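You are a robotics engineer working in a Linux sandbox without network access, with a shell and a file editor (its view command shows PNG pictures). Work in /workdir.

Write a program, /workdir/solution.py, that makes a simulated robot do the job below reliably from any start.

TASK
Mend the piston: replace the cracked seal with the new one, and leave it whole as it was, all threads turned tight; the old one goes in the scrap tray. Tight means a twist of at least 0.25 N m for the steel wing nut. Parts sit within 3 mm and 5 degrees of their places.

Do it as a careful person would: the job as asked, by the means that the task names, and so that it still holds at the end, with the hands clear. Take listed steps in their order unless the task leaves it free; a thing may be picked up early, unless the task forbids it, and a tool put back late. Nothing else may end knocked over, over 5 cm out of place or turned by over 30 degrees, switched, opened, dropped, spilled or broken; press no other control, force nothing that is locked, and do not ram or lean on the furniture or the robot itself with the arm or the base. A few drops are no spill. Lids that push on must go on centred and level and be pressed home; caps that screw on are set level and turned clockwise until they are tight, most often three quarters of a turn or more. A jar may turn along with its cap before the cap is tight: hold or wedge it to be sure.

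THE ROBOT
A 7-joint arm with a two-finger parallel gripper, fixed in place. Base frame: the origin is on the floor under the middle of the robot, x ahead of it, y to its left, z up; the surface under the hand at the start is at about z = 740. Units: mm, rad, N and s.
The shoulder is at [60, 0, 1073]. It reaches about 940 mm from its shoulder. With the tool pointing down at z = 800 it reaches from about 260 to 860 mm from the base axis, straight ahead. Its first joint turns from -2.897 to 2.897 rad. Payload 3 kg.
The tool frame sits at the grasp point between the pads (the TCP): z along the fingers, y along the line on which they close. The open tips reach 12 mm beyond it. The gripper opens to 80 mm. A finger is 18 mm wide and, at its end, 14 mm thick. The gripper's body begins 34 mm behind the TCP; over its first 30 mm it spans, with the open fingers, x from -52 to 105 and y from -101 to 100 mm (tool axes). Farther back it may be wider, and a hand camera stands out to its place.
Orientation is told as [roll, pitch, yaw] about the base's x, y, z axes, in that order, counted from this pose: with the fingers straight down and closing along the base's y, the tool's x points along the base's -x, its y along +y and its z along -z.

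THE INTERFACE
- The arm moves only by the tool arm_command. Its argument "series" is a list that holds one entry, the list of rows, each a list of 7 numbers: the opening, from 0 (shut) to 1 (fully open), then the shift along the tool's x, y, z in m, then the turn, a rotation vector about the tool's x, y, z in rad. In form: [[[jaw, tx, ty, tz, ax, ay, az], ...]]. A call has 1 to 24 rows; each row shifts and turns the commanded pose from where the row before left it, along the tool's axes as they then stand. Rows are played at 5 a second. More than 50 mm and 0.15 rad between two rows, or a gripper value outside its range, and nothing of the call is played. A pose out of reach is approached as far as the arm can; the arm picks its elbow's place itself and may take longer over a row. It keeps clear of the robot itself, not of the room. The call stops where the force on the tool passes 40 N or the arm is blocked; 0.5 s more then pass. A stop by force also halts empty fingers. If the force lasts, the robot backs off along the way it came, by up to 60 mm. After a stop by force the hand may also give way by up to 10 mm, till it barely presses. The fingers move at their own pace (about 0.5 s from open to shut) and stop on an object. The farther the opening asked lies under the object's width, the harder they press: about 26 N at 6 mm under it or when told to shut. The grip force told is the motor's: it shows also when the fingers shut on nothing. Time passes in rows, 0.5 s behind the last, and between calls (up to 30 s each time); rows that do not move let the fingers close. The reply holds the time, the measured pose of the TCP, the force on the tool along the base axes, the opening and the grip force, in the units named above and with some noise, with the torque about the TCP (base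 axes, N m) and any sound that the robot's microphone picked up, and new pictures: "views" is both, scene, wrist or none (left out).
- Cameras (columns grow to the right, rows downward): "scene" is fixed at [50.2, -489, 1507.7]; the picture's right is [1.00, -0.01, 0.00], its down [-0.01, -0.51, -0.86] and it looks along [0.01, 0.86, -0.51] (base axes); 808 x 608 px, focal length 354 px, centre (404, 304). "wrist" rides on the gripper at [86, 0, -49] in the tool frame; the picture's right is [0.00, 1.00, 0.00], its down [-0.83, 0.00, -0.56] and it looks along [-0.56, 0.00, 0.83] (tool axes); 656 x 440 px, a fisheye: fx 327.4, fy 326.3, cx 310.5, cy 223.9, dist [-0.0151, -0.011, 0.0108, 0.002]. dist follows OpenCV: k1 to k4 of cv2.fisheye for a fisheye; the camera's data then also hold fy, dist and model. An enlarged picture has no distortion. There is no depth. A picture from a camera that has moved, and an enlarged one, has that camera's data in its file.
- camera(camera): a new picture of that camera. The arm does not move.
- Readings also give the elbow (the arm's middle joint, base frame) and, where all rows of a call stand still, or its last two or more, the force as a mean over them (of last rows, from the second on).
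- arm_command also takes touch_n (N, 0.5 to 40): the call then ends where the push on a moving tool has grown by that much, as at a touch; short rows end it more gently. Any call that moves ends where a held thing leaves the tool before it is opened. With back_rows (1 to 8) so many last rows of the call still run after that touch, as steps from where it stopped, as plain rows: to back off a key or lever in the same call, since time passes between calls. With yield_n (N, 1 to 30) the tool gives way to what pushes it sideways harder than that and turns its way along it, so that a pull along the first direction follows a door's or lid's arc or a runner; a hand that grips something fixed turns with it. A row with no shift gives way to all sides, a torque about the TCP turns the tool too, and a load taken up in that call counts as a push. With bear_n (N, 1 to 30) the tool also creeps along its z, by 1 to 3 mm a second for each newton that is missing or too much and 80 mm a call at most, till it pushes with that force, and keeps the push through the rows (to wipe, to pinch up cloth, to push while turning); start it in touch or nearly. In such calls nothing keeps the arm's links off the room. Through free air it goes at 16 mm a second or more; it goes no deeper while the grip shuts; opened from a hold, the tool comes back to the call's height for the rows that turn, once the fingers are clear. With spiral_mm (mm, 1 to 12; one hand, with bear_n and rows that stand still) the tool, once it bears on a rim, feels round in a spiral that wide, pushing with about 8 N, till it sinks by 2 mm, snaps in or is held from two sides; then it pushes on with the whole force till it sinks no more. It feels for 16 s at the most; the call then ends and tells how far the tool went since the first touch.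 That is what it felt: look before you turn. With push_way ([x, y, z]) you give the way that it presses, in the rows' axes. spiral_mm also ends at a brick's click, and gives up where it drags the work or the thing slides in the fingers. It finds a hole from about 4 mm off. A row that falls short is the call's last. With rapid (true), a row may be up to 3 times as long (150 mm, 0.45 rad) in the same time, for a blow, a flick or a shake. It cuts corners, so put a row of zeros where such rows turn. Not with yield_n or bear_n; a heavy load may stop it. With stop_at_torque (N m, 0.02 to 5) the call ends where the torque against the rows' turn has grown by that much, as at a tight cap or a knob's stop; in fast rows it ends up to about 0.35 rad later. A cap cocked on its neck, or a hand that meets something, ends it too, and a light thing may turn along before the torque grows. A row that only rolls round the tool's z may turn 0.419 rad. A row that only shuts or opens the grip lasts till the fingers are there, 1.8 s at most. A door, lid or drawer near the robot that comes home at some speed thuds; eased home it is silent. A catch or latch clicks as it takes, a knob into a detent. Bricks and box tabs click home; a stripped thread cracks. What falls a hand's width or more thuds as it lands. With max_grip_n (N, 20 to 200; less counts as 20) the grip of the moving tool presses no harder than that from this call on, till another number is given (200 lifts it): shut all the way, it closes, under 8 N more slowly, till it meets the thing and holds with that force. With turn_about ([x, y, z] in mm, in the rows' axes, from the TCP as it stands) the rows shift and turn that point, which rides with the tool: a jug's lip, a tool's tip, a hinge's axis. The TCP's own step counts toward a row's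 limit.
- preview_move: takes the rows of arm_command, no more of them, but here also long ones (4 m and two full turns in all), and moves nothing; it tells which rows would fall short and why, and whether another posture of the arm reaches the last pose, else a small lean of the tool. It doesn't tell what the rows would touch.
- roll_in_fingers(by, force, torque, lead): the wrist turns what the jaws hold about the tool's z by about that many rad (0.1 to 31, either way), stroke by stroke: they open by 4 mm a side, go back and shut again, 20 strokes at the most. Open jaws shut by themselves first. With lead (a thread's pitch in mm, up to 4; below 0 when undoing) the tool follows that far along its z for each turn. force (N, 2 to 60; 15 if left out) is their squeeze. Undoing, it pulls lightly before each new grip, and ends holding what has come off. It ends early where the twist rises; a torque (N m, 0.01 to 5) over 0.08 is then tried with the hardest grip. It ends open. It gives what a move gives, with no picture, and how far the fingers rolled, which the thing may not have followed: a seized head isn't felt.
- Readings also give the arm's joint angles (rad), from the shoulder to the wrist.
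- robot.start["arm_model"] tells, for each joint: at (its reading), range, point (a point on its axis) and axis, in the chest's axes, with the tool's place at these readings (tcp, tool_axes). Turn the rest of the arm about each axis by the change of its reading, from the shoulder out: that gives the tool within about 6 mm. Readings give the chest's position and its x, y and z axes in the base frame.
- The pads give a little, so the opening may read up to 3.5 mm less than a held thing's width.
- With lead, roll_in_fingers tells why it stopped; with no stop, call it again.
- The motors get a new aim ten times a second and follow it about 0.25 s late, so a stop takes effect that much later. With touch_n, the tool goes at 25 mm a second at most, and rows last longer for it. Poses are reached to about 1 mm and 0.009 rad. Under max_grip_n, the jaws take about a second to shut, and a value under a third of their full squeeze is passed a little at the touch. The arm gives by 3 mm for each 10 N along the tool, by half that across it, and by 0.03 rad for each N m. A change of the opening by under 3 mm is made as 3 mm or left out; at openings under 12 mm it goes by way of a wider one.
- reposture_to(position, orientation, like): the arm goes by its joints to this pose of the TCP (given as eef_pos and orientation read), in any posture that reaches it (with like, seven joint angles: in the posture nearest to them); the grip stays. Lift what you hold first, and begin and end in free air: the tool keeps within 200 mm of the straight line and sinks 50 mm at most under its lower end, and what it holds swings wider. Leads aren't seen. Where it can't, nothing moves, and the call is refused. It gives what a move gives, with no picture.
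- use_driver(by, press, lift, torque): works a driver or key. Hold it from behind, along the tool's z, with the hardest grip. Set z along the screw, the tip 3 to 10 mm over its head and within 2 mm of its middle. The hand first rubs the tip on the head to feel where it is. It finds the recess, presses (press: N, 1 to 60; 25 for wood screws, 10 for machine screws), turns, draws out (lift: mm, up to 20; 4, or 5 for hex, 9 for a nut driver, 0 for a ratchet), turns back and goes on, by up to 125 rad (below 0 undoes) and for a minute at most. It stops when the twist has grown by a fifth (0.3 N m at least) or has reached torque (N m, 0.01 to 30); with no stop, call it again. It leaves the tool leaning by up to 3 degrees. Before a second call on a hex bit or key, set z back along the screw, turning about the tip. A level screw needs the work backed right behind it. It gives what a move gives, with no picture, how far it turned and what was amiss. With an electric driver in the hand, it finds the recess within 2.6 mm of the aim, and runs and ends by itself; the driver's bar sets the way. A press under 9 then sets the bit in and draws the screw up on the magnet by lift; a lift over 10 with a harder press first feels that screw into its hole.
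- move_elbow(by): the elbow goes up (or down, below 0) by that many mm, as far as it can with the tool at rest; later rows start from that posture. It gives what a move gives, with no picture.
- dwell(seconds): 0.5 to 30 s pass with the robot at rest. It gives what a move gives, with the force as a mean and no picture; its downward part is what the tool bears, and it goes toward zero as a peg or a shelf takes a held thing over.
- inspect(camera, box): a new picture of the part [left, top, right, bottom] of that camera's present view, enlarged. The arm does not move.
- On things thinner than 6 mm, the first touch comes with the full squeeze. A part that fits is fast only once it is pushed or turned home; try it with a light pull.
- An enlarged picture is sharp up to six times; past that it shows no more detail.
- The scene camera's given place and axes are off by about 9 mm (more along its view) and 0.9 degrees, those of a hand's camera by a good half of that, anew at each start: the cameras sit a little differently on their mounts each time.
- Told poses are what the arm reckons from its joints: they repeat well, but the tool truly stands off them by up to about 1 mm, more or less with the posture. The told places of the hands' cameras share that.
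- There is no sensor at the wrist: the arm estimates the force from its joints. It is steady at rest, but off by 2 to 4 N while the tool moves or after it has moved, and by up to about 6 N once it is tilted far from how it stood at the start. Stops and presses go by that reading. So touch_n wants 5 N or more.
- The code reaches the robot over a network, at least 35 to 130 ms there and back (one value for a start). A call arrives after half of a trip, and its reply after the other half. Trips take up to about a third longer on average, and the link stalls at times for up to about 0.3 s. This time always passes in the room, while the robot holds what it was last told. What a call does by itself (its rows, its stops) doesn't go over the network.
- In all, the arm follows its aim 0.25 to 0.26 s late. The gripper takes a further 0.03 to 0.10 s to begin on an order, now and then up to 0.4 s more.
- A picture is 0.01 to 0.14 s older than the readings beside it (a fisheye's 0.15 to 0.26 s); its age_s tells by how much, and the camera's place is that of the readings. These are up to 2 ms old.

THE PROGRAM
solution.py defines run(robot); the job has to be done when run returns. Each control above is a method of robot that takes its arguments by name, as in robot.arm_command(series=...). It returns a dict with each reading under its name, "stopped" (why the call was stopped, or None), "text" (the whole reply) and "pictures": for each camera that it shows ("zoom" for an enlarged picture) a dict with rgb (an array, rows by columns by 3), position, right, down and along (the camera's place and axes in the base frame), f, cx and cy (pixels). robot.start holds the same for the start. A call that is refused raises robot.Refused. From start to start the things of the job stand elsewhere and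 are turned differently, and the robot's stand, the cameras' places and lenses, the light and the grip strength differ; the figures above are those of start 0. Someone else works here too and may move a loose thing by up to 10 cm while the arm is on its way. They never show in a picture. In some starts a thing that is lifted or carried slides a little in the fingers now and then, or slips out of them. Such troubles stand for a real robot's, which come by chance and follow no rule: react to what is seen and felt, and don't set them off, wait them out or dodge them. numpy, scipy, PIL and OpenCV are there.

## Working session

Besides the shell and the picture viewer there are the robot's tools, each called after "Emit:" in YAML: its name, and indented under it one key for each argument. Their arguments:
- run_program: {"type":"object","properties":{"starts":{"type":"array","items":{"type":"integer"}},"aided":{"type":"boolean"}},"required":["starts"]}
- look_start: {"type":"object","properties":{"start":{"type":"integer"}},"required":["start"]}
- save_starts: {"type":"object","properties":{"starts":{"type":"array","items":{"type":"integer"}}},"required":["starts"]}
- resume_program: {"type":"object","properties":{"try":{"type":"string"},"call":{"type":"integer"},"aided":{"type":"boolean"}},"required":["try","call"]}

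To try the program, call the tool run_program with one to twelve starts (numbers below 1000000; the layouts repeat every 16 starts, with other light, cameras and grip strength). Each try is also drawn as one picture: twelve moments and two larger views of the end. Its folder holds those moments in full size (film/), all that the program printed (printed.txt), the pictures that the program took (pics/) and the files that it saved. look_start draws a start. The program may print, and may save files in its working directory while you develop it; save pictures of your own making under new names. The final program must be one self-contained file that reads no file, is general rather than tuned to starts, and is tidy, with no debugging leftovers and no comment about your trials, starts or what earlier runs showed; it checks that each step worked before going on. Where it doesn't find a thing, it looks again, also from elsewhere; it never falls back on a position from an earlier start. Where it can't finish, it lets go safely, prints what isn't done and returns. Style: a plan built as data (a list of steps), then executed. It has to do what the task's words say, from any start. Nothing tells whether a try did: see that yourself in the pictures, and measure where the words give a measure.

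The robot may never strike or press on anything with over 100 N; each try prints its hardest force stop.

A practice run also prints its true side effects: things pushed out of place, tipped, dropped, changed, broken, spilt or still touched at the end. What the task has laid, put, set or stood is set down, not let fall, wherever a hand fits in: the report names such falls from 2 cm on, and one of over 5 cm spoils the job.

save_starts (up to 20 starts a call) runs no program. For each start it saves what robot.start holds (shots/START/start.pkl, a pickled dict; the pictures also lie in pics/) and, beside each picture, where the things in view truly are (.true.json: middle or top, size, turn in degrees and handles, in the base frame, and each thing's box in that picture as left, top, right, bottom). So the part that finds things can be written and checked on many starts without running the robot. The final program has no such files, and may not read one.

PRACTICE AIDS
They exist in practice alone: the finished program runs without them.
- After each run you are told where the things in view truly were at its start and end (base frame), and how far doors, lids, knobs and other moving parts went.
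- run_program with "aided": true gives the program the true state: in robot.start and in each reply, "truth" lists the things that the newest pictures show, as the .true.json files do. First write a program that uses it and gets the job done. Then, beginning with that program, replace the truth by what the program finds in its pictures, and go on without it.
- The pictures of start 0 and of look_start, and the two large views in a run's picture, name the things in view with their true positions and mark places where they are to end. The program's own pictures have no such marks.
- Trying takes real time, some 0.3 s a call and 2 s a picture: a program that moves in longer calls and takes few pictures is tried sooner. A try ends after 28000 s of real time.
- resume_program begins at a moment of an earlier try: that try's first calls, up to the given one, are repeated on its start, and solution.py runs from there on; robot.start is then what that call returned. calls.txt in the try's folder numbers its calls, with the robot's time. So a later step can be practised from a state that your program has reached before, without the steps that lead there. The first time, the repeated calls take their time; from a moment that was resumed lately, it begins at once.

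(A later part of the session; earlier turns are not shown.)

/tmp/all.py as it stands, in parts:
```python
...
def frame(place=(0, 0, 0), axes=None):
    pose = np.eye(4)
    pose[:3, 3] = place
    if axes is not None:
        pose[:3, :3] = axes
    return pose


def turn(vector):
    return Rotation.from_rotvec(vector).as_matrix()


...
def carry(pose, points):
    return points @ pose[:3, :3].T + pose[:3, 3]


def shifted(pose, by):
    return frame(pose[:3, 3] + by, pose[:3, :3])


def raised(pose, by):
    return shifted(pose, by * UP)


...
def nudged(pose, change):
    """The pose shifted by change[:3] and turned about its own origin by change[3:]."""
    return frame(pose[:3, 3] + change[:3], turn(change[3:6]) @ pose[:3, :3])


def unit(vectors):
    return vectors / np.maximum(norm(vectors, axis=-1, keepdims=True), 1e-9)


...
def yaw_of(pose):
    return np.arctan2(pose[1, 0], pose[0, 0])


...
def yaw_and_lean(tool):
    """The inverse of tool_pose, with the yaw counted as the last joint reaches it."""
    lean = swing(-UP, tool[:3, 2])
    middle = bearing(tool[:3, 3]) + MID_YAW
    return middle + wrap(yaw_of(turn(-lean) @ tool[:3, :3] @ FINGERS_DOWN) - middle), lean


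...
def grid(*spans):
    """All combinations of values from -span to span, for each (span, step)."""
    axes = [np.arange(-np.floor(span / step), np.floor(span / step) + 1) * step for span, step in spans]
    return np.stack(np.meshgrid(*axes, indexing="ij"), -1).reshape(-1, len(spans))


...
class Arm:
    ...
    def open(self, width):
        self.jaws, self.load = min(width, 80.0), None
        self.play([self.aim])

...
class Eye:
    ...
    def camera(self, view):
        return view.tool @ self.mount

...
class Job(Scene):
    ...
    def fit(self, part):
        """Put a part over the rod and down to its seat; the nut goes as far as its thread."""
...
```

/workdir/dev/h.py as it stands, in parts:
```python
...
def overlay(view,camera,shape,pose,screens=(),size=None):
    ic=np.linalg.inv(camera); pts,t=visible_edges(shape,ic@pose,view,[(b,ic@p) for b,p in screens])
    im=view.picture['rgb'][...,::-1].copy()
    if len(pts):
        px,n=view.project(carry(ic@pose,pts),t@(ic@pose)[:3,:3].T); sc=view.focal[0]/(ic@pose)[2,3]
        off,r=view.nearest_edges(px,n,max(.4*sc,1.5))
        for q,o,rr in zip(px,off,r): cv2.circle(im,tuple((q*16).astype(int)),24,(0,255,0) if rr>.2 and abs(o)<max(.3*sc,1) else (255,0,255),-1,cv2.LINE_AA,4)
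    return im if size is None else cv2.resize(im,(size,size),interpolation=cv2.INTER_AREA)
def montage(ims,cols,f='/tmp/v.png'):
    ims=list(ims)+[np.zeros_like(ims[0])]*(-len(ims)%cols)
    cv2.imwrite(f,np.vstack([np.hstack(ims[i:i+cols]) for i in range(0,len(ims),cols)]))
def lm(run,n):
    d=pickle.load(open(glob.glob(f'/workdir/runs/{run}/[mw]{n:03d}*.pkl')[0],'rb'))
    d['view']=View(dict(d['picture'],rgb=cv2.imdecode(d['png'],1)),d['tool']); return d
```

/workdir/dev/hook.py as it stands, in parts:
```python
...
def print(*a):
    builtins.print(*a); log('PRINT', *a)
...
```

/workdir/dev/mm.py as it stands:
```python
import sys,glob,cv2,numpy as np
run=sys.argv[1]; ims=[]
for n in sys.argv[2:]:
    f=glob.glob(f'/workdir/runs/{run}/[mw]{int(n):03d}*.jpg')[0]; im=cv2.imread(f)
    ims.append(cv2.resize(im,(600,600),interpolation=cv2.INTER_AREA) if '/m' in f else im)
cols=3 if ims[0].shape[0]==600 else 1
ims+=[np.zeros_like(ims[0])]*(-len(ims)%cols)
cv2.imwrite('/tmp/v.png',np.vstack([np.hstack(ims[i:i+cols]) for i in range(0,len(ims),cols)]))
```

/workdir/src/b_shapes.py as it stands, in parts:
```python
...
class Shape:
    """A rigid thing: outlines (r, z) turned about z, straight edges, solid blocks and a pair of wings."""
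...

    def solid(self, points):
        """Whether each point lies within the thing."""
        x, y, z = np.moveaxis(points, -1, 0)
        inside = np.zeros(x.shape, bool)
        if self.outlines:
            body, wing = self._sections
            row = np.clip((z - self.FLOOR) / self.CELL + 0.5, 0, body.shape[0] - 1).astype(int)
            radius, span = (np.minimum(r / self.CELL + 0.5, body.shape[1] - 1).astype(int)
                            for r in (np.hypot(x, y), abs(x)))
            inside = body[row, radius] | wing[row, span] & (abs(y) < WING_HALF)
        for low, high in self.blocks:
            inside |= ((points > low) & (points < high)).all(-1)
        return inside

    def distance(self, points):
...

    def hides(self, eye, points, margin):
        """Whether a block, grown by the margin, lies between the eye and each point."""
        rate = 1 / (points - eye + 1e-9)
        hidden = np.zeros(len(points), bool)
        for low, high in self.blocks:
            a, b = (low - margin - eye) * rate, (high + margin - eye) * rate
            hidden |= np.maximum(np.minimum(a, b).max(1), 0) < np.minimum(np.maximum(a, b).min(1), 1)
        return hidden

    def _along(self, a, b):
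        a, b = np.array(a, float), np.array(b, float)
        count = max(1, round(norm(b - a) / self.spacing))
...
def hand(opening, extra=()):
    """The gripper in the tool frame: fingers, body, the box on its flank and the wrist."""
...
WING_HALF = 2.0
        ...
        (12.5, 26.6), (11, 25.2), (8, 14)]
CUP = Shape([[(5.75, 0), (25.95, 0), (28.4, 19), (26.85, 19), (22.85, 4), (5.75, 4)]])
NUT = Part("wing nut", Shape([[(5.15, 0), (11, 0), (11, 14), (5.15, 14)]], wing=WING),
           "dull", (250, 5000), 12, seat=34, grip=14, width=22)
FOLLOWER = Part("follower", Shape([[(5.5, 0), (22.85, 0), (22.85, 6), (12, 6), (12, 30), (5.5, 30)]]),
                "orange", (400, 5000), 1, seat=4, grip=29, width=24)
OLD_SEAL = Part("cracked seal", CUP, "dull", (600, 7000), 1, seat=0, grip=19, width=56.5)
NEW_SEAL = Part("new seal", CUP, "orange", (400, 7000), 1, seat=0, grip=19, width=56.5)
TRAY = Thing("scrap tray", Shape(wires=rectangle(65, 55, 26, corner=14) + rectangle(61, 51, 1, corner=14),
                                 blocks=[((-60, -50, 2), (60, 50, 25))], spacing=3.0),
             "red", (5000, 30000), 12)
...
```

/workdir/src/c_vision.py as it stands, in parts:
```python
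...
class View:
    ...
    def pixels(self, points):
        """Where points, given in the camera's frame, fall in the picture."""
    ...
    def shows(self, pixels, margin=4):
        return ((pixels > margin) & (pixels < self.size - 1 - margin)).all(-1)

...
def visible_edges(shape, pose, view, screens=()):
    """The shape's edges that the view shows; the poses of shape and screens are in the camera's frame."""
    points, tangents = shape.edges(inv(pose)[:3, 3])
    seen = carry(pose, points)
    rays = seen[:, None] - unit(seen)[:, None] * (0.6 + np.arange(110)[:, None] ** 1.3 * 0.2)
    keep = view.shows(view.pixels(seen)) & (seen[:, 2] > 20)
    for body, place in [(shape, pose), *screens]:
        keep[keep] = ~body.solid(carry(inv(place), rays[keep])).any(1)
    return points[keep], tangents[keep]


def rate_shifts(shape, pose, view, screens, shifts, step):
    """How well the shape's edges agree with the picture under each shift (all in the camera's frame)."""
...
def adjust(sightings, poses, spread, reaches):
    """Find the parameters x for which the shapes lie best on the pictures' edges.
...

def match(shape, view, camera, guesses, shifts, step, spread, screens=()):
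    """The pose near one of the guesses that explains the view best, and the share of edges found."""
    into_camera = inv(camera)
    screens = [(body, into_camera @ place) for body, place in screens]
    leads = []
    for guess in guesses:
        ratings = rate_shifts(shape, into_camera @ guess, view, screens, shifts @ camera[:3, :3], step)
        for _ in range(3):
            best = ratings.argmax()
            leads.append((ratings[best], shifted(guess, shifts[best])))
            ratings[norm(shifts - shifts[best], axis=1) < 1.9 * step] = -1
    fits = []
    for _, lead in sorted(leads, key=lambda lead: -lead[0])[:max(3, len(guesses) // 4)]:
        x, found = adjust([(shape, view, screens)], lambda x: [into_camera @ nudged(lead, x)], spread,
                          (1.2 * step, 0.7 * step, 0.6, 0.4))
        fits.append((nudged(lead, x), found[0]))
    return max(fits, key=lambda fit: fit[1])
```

View /tmp/v.png

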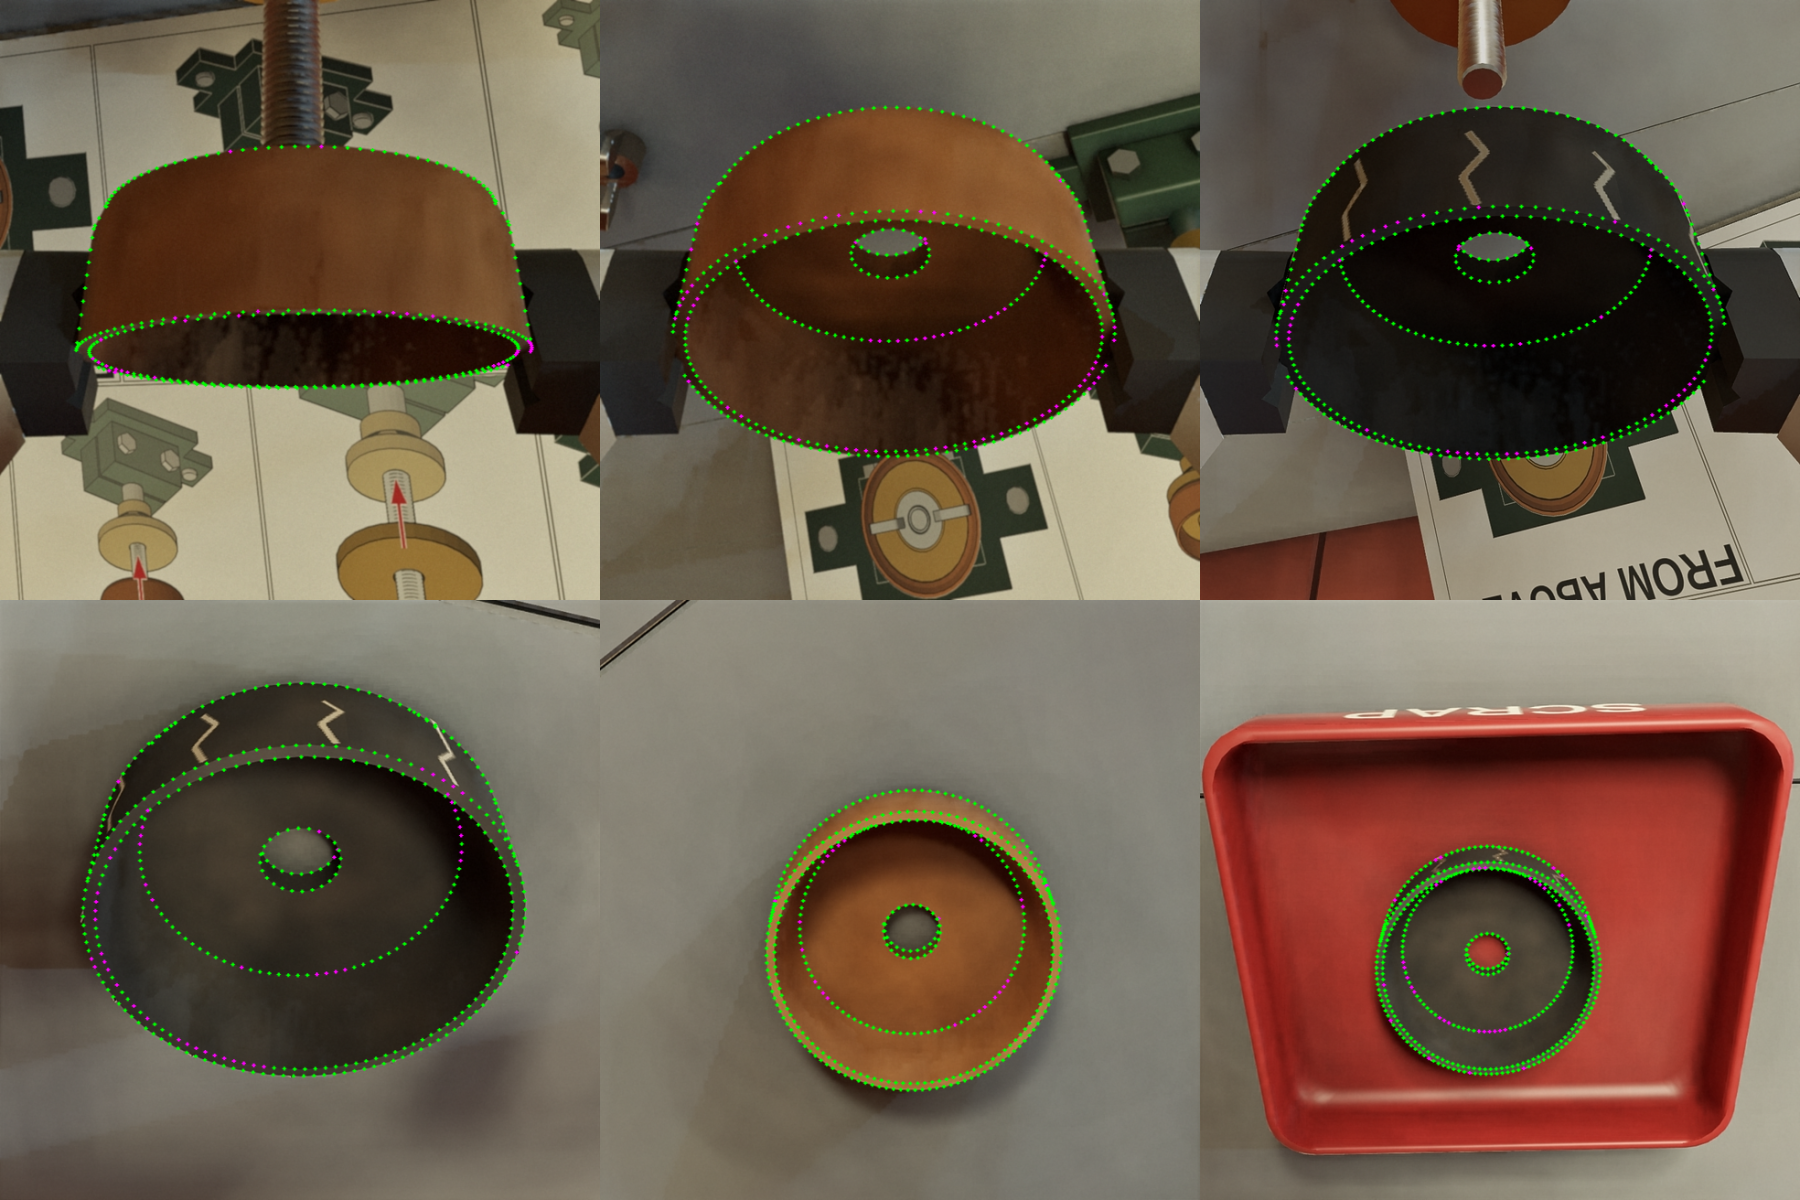

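```bash
cd /workdir && python3 - <<'EOF'
p='src/b_shapes.py'; s=open(p).read()
s=s.replace("CUP = Shape([[(5.75, 0), (25.95, 0), (28.4, 19), (26.85, 19), (22.85, 4), (5.75, 4)]])",
"CUP = Shape([[(5.75, 0), (23.3, 0), (27.1, 1.55), (28.35, 4.8), (28.4, 19), (26.85, 19), (22.9, 4), (5.75, 4)]])")
s=s.replace('''        """Whether each point lies within the thing."""
        x, y, z = np.moveaxis(points, -1, 0)
        inside = np.zeros(x.shape, bool)
        if self.outlines:
            body, wing = self._sections
            row = np.clip((z - self.FLOOR) / self.CELL + 0.5, 0, body.shape[0] - 1).astype(int)
            radius, span = (np.minimum(r / self.CELL + 0.5, body.shape[1] - 1).astype(int)
                            for r in (np.hypot(x, y), abs(x)))
            inside = body[row, radius] | wing[row, span] & (abs(y) < WING_HALF)
        for low, high in self.blocks:
            inside |= ((points > low) & (points < high)).all(-1)
        return inside
''','''        """Whether each point lies within an outline or a wing."""
        x, y, z = np.moveaxis(points, -1, 0)
        body, wing = self._sections
        row = np.clip((z - self.FLOOR) / self.CELL + 0.5, 0, body.shape[0] - 1).astype(int)
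        radius, span = (np.minimum(r / self.CELL + 0.5, body.shape[1] - 1).astype(int)
                        for r in (np.hypot(x, y), abs(x)))
        return body[row, radius] | wing[row, span] & (abs(y) < WING_HALF)
''').replace("def solid(","def _solid(")
s=s.replace('''    def hides(self, eye, points, margin):
        """Whether a block, grown by the margin, lies between the eye and each point."""
''','''    def hides(self, eye, points, margin=0.0):
        """Whether the thing, with its blocks grown by the margin, lies between the eye and each point."""
''').replace('''np.minimum(np.maximum(a, b).min(1), 1)
        return hidden''','''np.minimum(np.maximum(a, b).min(1), 1)
        if self.outlines:
            steps = 0.6 + 0.2 * np.arange(110)[:, None] ** 1.3
            hidden |= self._solid(points[:, None] + unit(eye - points)[:, None] * steps).any(1)
        return hidden''')
open(p,'w').write(s)
p='src/c_vision.py'; s=open(p).read()
s=s.replace('''    rays = seen[:, None] - unit(seen)[:, None] * (0.6 + np.arange(110)[:, None] ** 1.3 * 0.2)
    keep = view.shows(view.pixels(seen)) & (seen[:, 2] > 20)
    for body, place in [(shape, pose), *screens]:
        keep[keep] = ~body.solid(carry(inv(place), rays[keep])).any(1)
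''','''    keep = view.shows(view.pixels(seen)) & (seen[:, 2] > 20)
    for body, place in [*screens, (shape, pose)]:
        keep[keep] = ~body.hides(inv(place)[:3, 3], carry(inv(place), seen[keep]))
''')
s=s[:s.index('def match(')]+'''def match(shape, view, camera, guesses, spans, step, spread, screens=()):
    """The pose near one of the guesses that explains the view best, and the share of edges found.

    The search runs over a lattice of shifts, `spans` wide along x, y and z, and then over finer and
    finer ones round the best leads; spread is how far shift and turn may change in the last fit.
    """
    into_camera = inv(camera)
    screens = [(body, into_camera @ place) for body, place in screens]
    lattice = grid(*((span / step, 1) for span in spans))
    on_lattice = np.array(spread) * np.r_[lattice.any(0), 1, 1, 1]

    def fitted(lead, spread, reaches):
        x, found = adjust([(shape, view, screens)], lambda x: [into_camera @ nudged(lead, x)], spread, reaches)
        return nudged(lead, x), found[0]

    while True:
        leads = []
        for guess in guesses:
            ratings = rate_shifts(shape, into_camera @ guess, view, screens, step * lattice @ camera[:3, :3], step)
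            for _ in range(2):
                best = ratings.argmax()
                leads.append((ratings[best], shifted(guess, step * lattice[best])))
                ratings[norm(lattice - lattice[best], axis=1) < 1.9] = -1
        leads = [lead for _, lead in sorted(leads, key=lambda lead: -lead[0])[:max(3, len(guesses) // 4)]]
        if step < 1:
            return max((fitted(lead, spread, (0.9, 0.6, 0.4)) for lead in leads), key=lambda fit: fit[1])
        guesses = [fitted(lead, on_lattice, (1.2 * step, 0.7 * step))[0] for lead in leads]
        step /= 2.5
'''
open(p,'w').write(s)
EOF
cat > dev/t11.py <<'EOF'
exec(open('/workdir/dev/h.py').read())
rng=np.random.default_rng(0)
SH=dict(cup=CUP,nut=NUT.shape,follower=FOLLOWER.shape,tray=TRAY.shape)
for run in sys.argv[1:]:
  for f in sorted(glob.glob(f'/workdir/runs/{run}/m*.pkl')):
    n=int(f.split('/m')[-1][:3]); kind=f.split('_')[-1][:-4]
    if kind not in SH: continue
    d=lm(run,n); v=d['view']; sh=SH[kind]; ih=inv(v.tool)@d['pose']
    inhand=abs(ih[2,3])<36 and d['opening']<60 and norm(ih[:2,3])<30
    if not inhand: continue
    mount=inv(v.tool)@d['camera']; out=[]
    t=time.process_time()
    for k in range(3):
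        g=ih.copy(); g[1,3]=0 if abs(g[1,3])<10 else g[1,3]
        g=shifted(frame(axes=turn([0,rng.uniform(-.3,.3),0]))@g@frame(axes=turn([0,0,rng.uniform(-.15,.15)])),[rng.uniform(-5,5),0,rng.uniform(-5,5)])
        gs=[frame(axes=turn([0,p,0]))@g for p in np.arange(-.6,.61,.075)]
        pose,share=match(sh,v,mount,gs,(9,0,12),1.5,(1,1,1,.02,.1,.15),[(hand(d['opening']),np.eye(4))])
        out.append(f'{pose[:3,3]} {pose[:2,2]*1000//1} {share:.2f}')
    print(n,kind,ih[:3,3],'|',*out,'%.1fs'%((time.process_time()-t)/3))
EOF
time python3 dev/t11.py 011_start2 011_start11
```

```text
28 nut [ 0.97  0.15 14.08] | [-0.05  0.5  24.3 ] [-559.    3.] 0.55 [-0.94  0.05 15.05] [85. -5.] 0.41 [-0.68  0.07 14.85] [85. -3.] 0.41 0.4s
29 nut [ 0.99  0.23 14.07] | [ 0.16 -0.08 14.27] [65. 45.] 0.48 [ 0.79  0.2  14.17] [-3. -1.] 0.85 [ 0.38 -0.05 14.13] [65. 43.] 0.49 0.3s
33 follower [ 0.77  0.15 31.17] | [ 0.76  0.15 31.19] [-5.  2.] 0.90 [ 0.77  0.15 31.18] [-5.  2.] 0.90 [ 0.77  0.15 31.18] [-5.  2.] 0.89 0.4s
34 follower [ 0.79  0.15 31.16] | [ 0.8   0.16 31.14] [-5.  1.] 0.89 [ 0.79  0.15 31.14] [-4.  1.] 0.88 [ 0.79  0.15 31.14] [-5.  2.] 0.89 0.3s
37 cup [ 0.17  0.11 18.71] | [ 0.17  0.11 18.72] [2. 7.] 0.88 [ 0.15  0.11 18.73] [2. 7.] 0.86 [ 0.14  0.11 18.73] [2. 7.] 0.86 0.4s
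39 cup [ 0.32  0.06 19.22] | [ 0.32  0.07 19.22] [2. 7.] 0.86 [ 0.32  0.07 19.22] [2. 7.] 0.86 [ 0.32  0.07 19.22] [2. 7.] 0.86 0.4s
62 cup [ 0.36 26.03 18.6 ] | [ 0.43 26.   18.56] [ -5. -11.] 0.90 [ 0.44 26.   18.57] [ -5. -11.] 0.89 [ 0.43 26.   18.57] [ -5. -11.] 0.90 0.4s
63 cup [ 0.32 26.04 18.62] | [ 0.41 26.   18.58] [ -4. -11.] 0.93 [ 0.41 26.01 18.59] [ -4. -11.] 0.93 [ 0.41 26.   18.58] [ -4. -11.] 0.94 0.3s
75 cup [-2.22  0.24 18.67] | [-2.37  0.24 18.74] [141.  -6.] 0.86 [-2.37  0.24 18.74] [141.  -6.] 0.86 [-2.36  0.24 18.74] [141.  -6.] 0.87 0.3s
77 cup [-2.25  0.25 18.69] | [-2.38  0.27 18.75] [141.  -6.] 0.92 [-2.38  0.27 18.75] [141.  -6.] 0.92 [-2.38  0.27 18.75] [141.  -6.] 0.91 0.4s
27 nut [-0.5  -0.1  14.02] | [-0.47 -0.11 14.  ] [-5.  6.] 0.82 [-0.56 -0.12 14.06] [-5.  6.] 0.82 [-0.62 -0.1  14.08] [-4.  6.] 0.84 0.3s
28 nut [-0.39 -0.09 13.95] | [-0.71  0.04 14.13] [-2. -9.] 0.88 [-0.54 -0.1  14.04] [-6. -1.] 0.87 [-0.42 -0.1  13.98] [-7. -1.] 0.88 0.3s
32 follower [-0.85 -0.21 29.47] | [-0.85 -0.21 29.47] [-3.  6.] 0.96 [-0.85 -0.21 29.47] [-3.  6.] 0.96 [-0.84 -0.21 29.47] [-3.  6.] 0.96 0.3s
33 follower [-0.85 -0.22 29.45] | [-0.87 -0.21 29.46] [-1.  6.] 0.94 [-0.86 -0.21 29.44] [-1.  6.] 0.94 [-0.86 -0.21 29.45] [-1.  6.] 0.95 0.4s
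36 cup [ 0.33 -0.1  19.81] | [ 0.34 -0.08 19.8 ] [-4. -1.] 0.81 [ 0.35 -0.08 19.79] [-4. -1.] 0.82 [ 0.35 -0.08 19.8 ] [-4. -1.] 0.82 0.4s
38 cup [ 0.29 -0.08 19.8 ] | [ 0.42 -0.06 19.74] [-4. -1.] 0.77 [ 0.46 -0.06 19.72] [-4. -1.] 0.75 [ 0.42 -0.06 19.74] [-4.  0.] 0.77 0.3s
43 cup [-0.22 -0.02 19.31] | [-0.14  0.   19.27] [-2. -6.] 0.82 [-0.1   0.   19.25] [-2. -6.] 0.82 [-0.08  0.   19.24] [-3. -6.] 0.83 0.4s
48 cup [ 4.45 -0.77 18.68] | [ 7.18 -0.06 17.23] [-354.   -2.] 0.83 [ 7.16 -0.06 17.25] [-354.   -2.] 0.83 [ 7.19 -0.07 17.23] [-354.   -2.] 0.85 0.4s
50 cup [ 4.3  -0.7  18.79] | [ 7.2  -0.06 17.22] [-354.   -2.] 0.87 [ 7.19 -0.06 17.22] [-354.   -2.] 0.86 [ 7.19 -0.06 17.23] [-354.   -2.] 0.89 0.4s
51 cup [ 6.94 -0.1  17.37] | [ 7.23 -0.06 17.2 ] [-354.   -2.] 0.90 [ 7.19 -0.06 17.22] [-353.   -2.] 0.89 [ 7.2  -0.06 17.21] [-354.   -2.] 0.87 0.4s
52 cup [ 7.04 -0.11 17.31] | [ 7.2  -0.06 17.22] [-354.   -2.] 0.89 [ 7.17 -0.06 17.23] [-354.   -2.] 0.89 [ 7.2  -0.06 17.22] [-354.   -2.] 0.89 0.4s
53 cup [ 4.45 -0.77 18.68] | [ 7.18 -0.1  17.23] [-353.   -2.] 0.90 [ 7.19 -0.09 17.22] [-353.   -2.] 0.90 [ 7.19 -0.09 17.22] [-353.   -2.] 0.89 0.4s
54 cup [ 7.77 -0.02 16.13] | [ 6.09  0.03 17.77] [-289.   -9.] 0.89 [ 6.08  0.02 17.76] [-289.   -9.] 0.87 [ 6.09  0.02 17.76] [-289.   -9.] 0.88 0.4s
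55 cup [ 3.16 -0.6  19.37] | [ 6.07  0.02 17.79] [-289.  -10.] 0.86 [ 6.09  0.02 17.78] [-290.  -10.] 0.86 [ 6.09  0.01 17.8 ] [-290.   -9.] 0.84 0.4s
57 cup [ 5.72  0.02 17.97] | [ 6.1   0.04 17.78] [-290.  -10.] 0.88 [ 6.13  0.03 17.75] [-290.  -10.] 0.87 [ 6.12  0.04 17.76] [-290.  -10.] 0.87 0.4s
58 cup [ 5.76 -0.   17.96] | [ 6.12  0.04 17.77] [-290.  -10.] 0.87 [ 6.13  0.05 17.76] [-290.  -10.] 0.87 [ 6.11  0.04 17.78] [-290.  -10.] 0.89 0.4s
59 cup [ 4.15  0.06 18.77] | [ 5.36 -0.11 18.23] [-333.    4.] 0.84 [ 5.37 -0.12 18.22] [-333.    4.] 0.84 [ 5.35 -0.11 18.24] [-333.    4.] 0.86 0.4s
60 cup [ 2.14 -0.79 19.99] | [ 5.36 -0.11 18.24] [-334.    4.] 0.84 [ 5.33 -0.1  18.26] [-334.    4.] 0.83 [ 5.4  -0.11 18.22] [-334.    4.] 0.85 0.3s
62 cup [ 2.47 -0.84 19.79] | [ 5.38 -0.14 18.22] [-334.    4.] 0.87 [ 5.33 -0.13 18.26] [-333.    4.] 0.88 [ 5.38 -0.13 18.23] [-334.    4.] 0.87 0.3s
63 cup [ 4.31  0.05 18.82] | [ 5.39 -0.1  18.22] [-334.    4.] 0.89 [ 5.39 -0.1  18.21] [-333.    4.] 0.88 [ 5.35 -0.09 18.24] [-333.    4.] 0.88 0.4s
64 cup [ 5.4  -0.18 18.21] | [ 5.37 -0.11 18.22] [-333.    4.] 0.87 [ 5.35 -0.11 18.23] [-333.    4.] 0.87 [ 5.35 -0.11 18.23] [-333.    4.] 0.88 0.4s
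65 cup [ 5.38 -0.21 18.24] | [ 5.38 -0.1  18.24] [-334.    3.] 0.88 [ 5.38 -0.1  18.24] [-334.    3.] 0.88 [ 5.38 -0.09 18.24] [-334.    3.] 0.88 0.4s
69 follower [ 0.13 -0.05 28.8 ] | [ 0.11 -0.06 28.81] [-6.  0.] 0.92 [ 0.1  -0.05 28.81] [-5. -1.] 0.92 [ 0.11 -0.06 28.81] [-6. -1.] 0.90 0.3s
71 follower [ 0.25 -0.09 29.18] | [ 0.24 -0.09 29.19] [-8.  1.] 0.92 [ 0.26 -0.09 29.18] [-8.  1.] 0.94 [ 0.26 -0.09 29.18] [-8.  1.] 0.92 0.3s
75 nut [ 0.44 -0.19 13.95] | [ 0.17 -0.12 14.11] [-4. 11.] 0.81 [ 0.13 -0.13 14.13] [-4. 11.] 0.81 [ 4.81 -0.04 18.77] [-627.   29.] 0.33 0.3s
77 nut [ 1.32 -0.31 14.18] | [-0.1  -0.09 14.93] [0. 2.] 0.69 [ 0.29 -0.05 14.75] [-25. -33.] 0.42 [ 0.44  0.04 14.67] [-27. -42.] 0.45 0.3s
78 nut [-0.77 -0.51 15.39] | [ 0.45  0.05 14.69] [-32. -44.] 0.45 [ 0.72 -0.08 14.53] [-21. -13.] 0.62 [-0.5  -0.1  15.18] [2. 3.] 0.64 0.3s
79 nut [ 0.15 -0.07 14.81] | [ 0.92 -0.   22.56] [-615.   -2.] 0.26 [-0.25 -0.03 15.04] [-3. -1.] 0.71 [ 0.48  0.06 14.61] [-23. -44.] 0.48 0.3s
80 nut [-2.36 -2.53 13.75] | [-7.52  0.57 23.88] [-246.  -21.] 0.35 [-0.19 -0.1  15.03] [-2.  2.] 0.66 [ 0.53  0.06 14.68] [-33. -36.] 0.45 0.3s
81 nut [ 0.19 -0.08 14.78] | [-2.91 -0.21 23.69] [-486.    7.] 0.24 [-0.34 -0.03 15.09] [-4. -2.] 0.70 [ 0.04  0.1  14.86] [-20. -42.] 0.48 0.3s
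82 nut [-2.5  -2.52 13.79] | [ 0.13 -0.1  14.83] [-20. -21.] 0.44 [-1.34  0.15 24.43] [-633.    0.] 0.28 [-0.75 -0.12 15.29] [-16. -28.] 0.44 0.3s
83 nut [ 0.72 -0.14 14.52] | [ 0.53  0.04 14.62] [-28. -43.] 0.44 [-1.01  0.08 24.28] [-634.  -27.] 0.32 [ 0.27 -0.04 14.79] [-14.  -9.] 0.31 0.3s
84 nut [-1.32 -0.27 15.6 ] | [-1.34 -0.12 15.61] [-15. -31.] 0.43 [ 5.85  0.24 12.65] [-598.  -89.] 0.34 [ 0.28  0.04 14.78] [-30. -43.] 0.41 0.3s
85 nut [ 1.   -0.2  14.36] | [-6.11 -0.34 17.36] [-310.  -55.] 0.40 [ 0.43  0.01 14.68] [-26. -40.] 0.48 [-6.59 -0.27 17.62] [-306.  -57.] 0.39 0.3s
86 nut [ 1.09 -0.57 14.83] | [-1.23 -0.11 15.56] [-14. -31.] 0.41 [ 0.02 -0.22 14.89] [-5. 10.] 0.69 [ 7.18  0.07 11.23] [-615.  -37.] 0.39 0.3s
87 nut [ 0.97 -0.18 14.38] | [ 0.25  0.02 14.75] [-11. -17.] 0.46 [-0.22 -0.04 15.03] [-3.  0.] 0.71 [ 3.68  0.07 20.47] [-628.  -10.] 0.33 0.3s
88 nut [-2.45 -2.5  13.79] | [-0.57 -0.15 15.21] [-2.  6.] 0.70 [ 0.08 -0.24 14.89] [-5. 15.] 0.63 [ 0.    0.27 23.38] [-629.  -13.] 0.32 0.3s
89 nut [ 0.65 -0.17 14.47] | [-0.33 -0.05 15.04] [-1.  0.] 0.80 [-0.27 -0.05 15.  ] [-1.  0.] 0.80 [-1.22  0.21 15.31] [ 84. -40.] 0.46 0.3s
90 nut [ 1.42 -3.3   5.12] | [ 1.2   0.15 14.14] [-16. -28.] 0.42 [-0.06 -0.09 14.87] [-23. -48.] 0.47 [-1.15  0.16  5.95] [-416.  -39.] 0.39 0.2s
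91 nut [ 1.45 -0.75  5.07] | [ 1.37  0.33 14.25] [-256.  -41.] 0.54 [ 1.54  0.4  14.12] [-256.  -48.] 0.56 [ 0.51  0.33 14.74] [-253.  -43.] 0.55 0.2s
92 nut [ 4.19 -7.94 12.37] | [-2.76  0.39 20.23] [-499.  -89.] 0.38 [-4.85  1.16 21.54] [-511.  -67.] 0.47 [ 0.69  0.11 14.74] [-256.  -26.] 0.37 0.3s
real	0m52.342s
user	0m51.583s
sys	0m0.765s
```

```bash
cd /workdir && cat > dev/t12.py <<'EOF'
exec(open('/workdir/dev/h.py').read())
ims=[]
for run,n in (('011_start2',28),('011_start11',27),('011_start11',75),('011_start11',77),('011_start11',89),('011_start11',91)):
    d=lm(run,n); v=d['view']; mount=inv(v.tool)@d['camera']; ih=inv(v.tool)@d['pose']
    g=frame([0,0,14.5],turn([0,0,np.round(yaw_of(ih)/np.pi)*np.pi*0])@np.diag([-1,1,-1.]))
    t=time.process_time()
    gs=[frame(axes=turn([0,p,0]))@g@frame(axes=turn([0,0,y])) for p in np.arange(-.45,.46,.075) for y in np.arange(-.3,.31,.075)]
    sc=[(hand(d['opening']),np.eye(4))]
    pose,share=match(NUT.shape,v,mount,gs,(9,0,12),1.5,(1,1,1,.02,.1,.15),sc)
    print(n,pose[:3,3],pose[:3,2],np.degrees(yaw_of(pose)),share,time.process_time()-t)
    ims.append(overlay(v,mount,NUT.shape,pose,sc,600))
montage(ims,3)
EOF
python3 dev/t12.py
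```

```text
28 [ 0.91  0.13 14.11] [-0.  0. -1.] 179.81415380421222 0.8715083798882681 1.397073218
27 [-0.71 -0.1  14.13] [-0.    0.01 -1.  ] 179.6014589057257 0.8295454545454546 1.291689747
75 [-0.07 -0.13 14.25] [-0.    0.01 -1.  ] 179.49245937963428 0.8238636363636364 1.3011287790000003
77 [-0.39 -0.14 15.09] [ 0.    0.01 -1.  ] -172.7912511136986 0.7083333333333334 1.2911329770000002
89 [-0.57 -0.06 15.17] [ 0.  0. -1.] -172.6164146665144 0.8187134502923976 1.3080365030000003
91 [ 1.53 -0.1  14.31] [-0.26 -0.01 -0.96] -155.7955104131447 0.8066666666666666 1.1857067160000003
```

View /tmp/v.png

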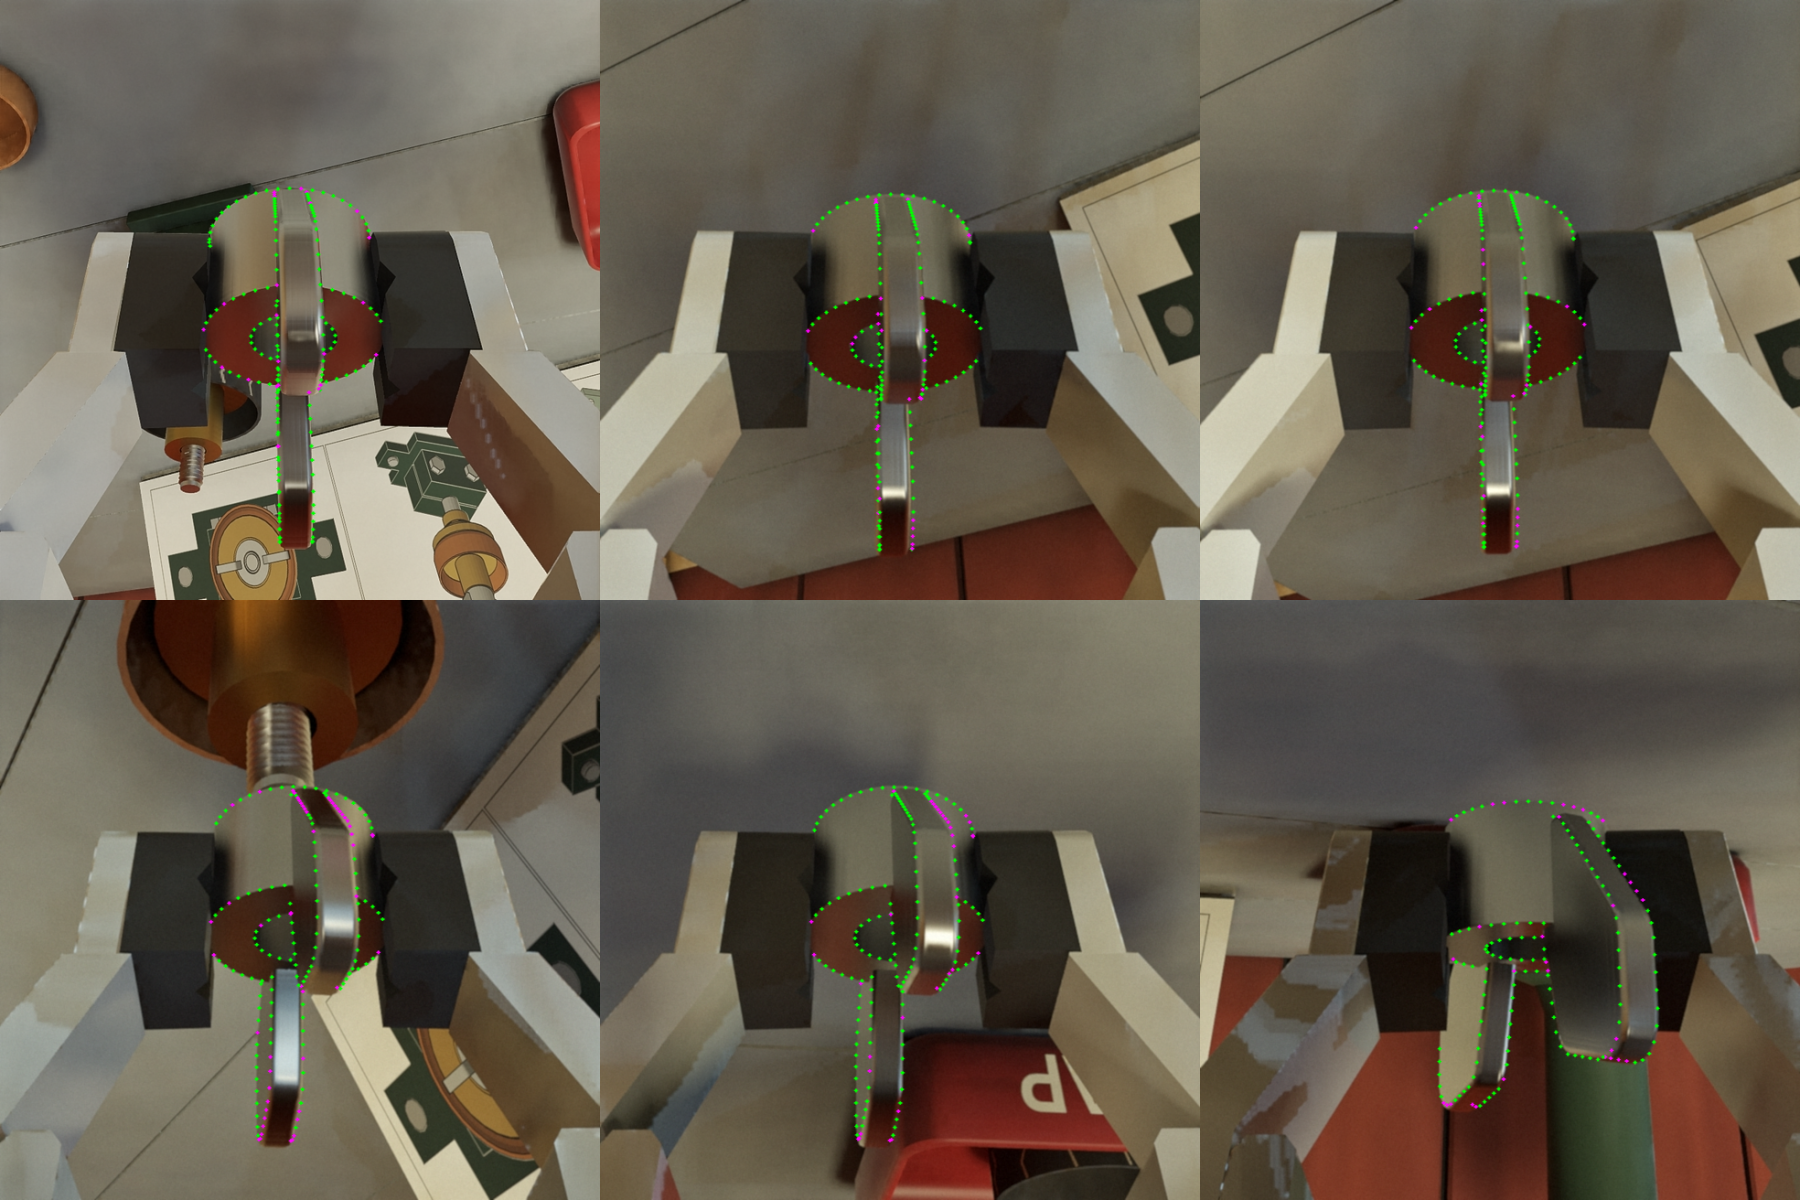

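```bash
cd /workdir && grep -h "align_on \|TRUE.*rod\|TRUE.*plate" runs/011_start*/log.txt | head; cat > dev/t13.py <<'EOF'
exec(open('/workdir/dev/h.py').read())
ims=[]; P={p.name:p for p in (NUT,FOLLOWER,OLD_SEAL,NEW_SEAL)}
RODS=Shape([[(0,0),(4.8,0),(4.8,47.5),(3.9,48.3),(0,48.3)]],spacing=.7)
for run in ('011_start2','011_start11'):
  for f in sorted(glob.glob(f'/workdir/runs/{run}/m*piston[123].pkl')):
    n=int(f.split('/m')[-1][:3]); d=lm(run,n); v=d['view']
    sc=[(hand(d['opening']),v.tool)]+[(P[k].shape,raised(d['piston'],P[k].seat)) for k in d['stack']]
    pose,share=match(RODS,v,d['camera'],[d['piston']],(2,2,0),.8,(1,1,0,0,0,0),sc)
    print(run,n,d['piston'][:3,3],'old',d['pose'][:3,3],'new',pose[:3,3],'%.2f'%share, np.hstack(yaw_and_lean(v.tool)))
    im=overlay(v,d['camera'],RODS,pose,sc); c=v.pixels(carry(inv(d['camera'])@pose,np.array([0,0,30.]))).astype(int)
    ims.append(cv2.resize(cv2.getRectSubPix(im,(450,450),tuple(map(float,c))),(450,450)))
montage(ims[:12],4)
EOF
python3 dev/t13.py
```

```text
   0.0       TRUE backing plate [680.0, -100.0, 813.0] -90.0 0
  27.4   align_on [ 94.02  -3.93 -52.8   -4.78   4.88  -2.59] [ 679.86 -100.38  816.09] yaw 90.1 tilt 0.0
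   0.0       TRUE backing plate [693.0, 269.0, 813.0] -45.0 0
  27.4   align_on [ 83.21  -2.52 -47.82   4.52  -4.69  18.85] [693.05 268.3  816.05] yaw 134.2 tilt 0.0
011_start2 31 [693.05 268.3  816.05] old [693.17 268.54 815.71] new [692.62 268.38 816.05] 0.75 [ 0.4 -0.  -0.   0. ]
011_start2 36 [693.17 268.54 815.71] old [692.8  268.87 815.93] new [692.92 268.45 815.71] 0.79 [ 0.4   0.   -0.01  0.  ]
011_start11 30 [ 679.86 -100.38  816.09] old [ 679.79 -100.48  816.11] new [ 679.58 -100.5   816.09] 0.70 [-0.15 -0.    0.    0.  ]
011_start11 35 [ 679.79 -100.48  816.11] old [ 679.89 -100.04  816.23] new [ 679.62 -100.69  816.11] 0.73 [-0.16  0.   -0.    0.  ]
011_start11 49 [ 679.89 -100.04  816.23] old [ 680.24 -100.24  815.7 ] new [ 679.21 -100.33  816.23] 0.83 [-0.16 -0.06 -0.36  0.  ]
011_start11 56 [ 680.24 -100.24  815.7 ] old [ 680.43 -100.2   815.69] new [ 680.38 -100.5   815.7 ] 0.71 [-0.16 -0.06 -0.29  0.  ]
011_start11 61 [ 680.43 -100.2   815.69] old [ 680.29 -100.3   815.68] new [ 680.14 -100.34  815.69] 0.62 [-0.16 -0.05 -0.33  0.  ]
011_start11 70 [ 680.29 -100.3   815.68] old [680.06 -99.57 816.11] new [ 679.72 -100.48  815.68] 0.77 [ 0.1  0.  -0.   0. ]
011_start11 76 [680.06 -99.57 816.11] old [680.5  -99.76 816.11] new [ 679.94 -100.3   816.11] 0.67 [-1.12 -0.01 -0.01  0.  ]
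```

View /tmp/v.png

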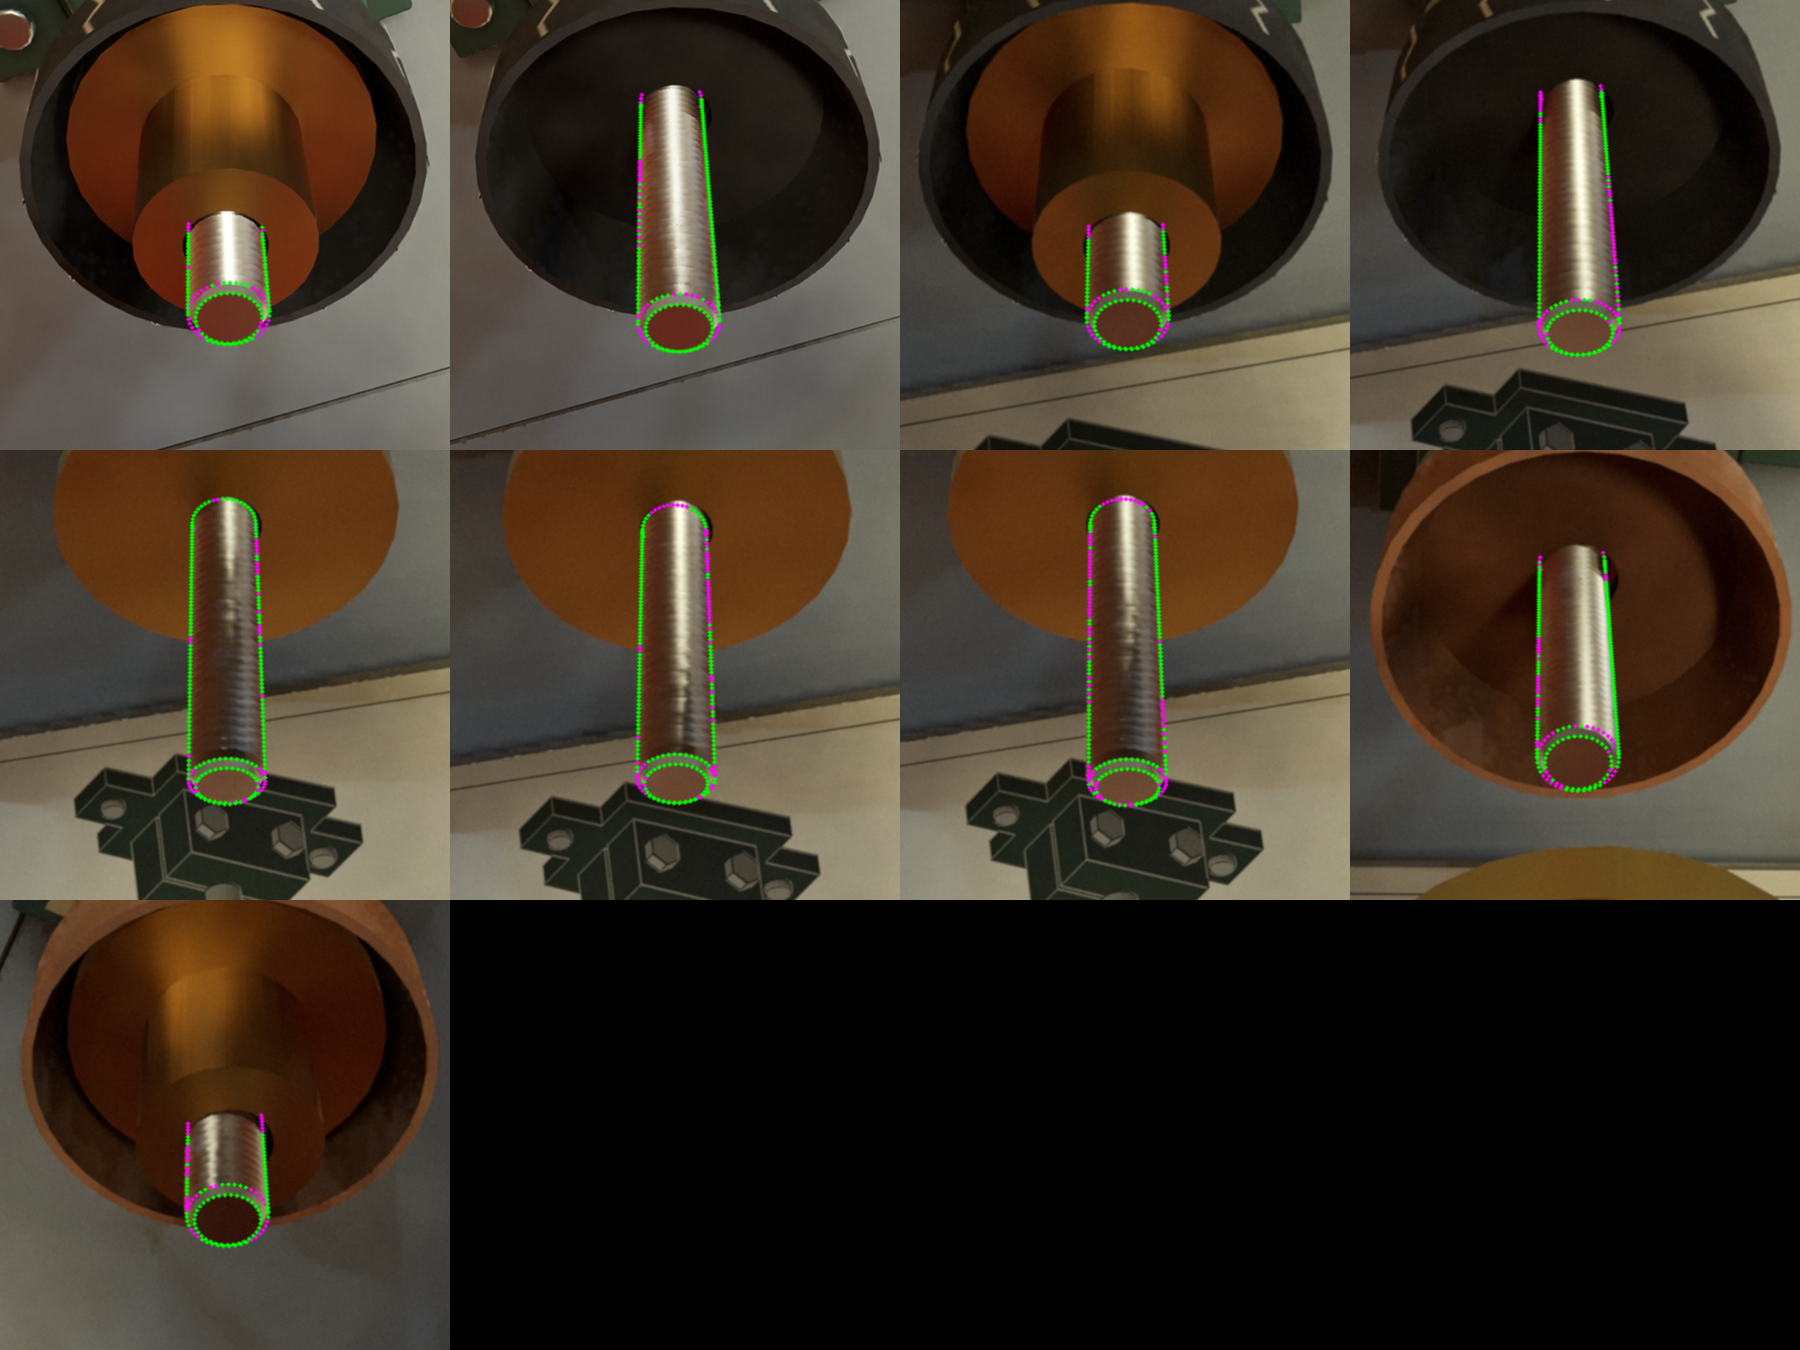

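```bash
cd /workdir && python3 dev/mm.py 011_start2 44 47 68
```

```text
(no output)
```

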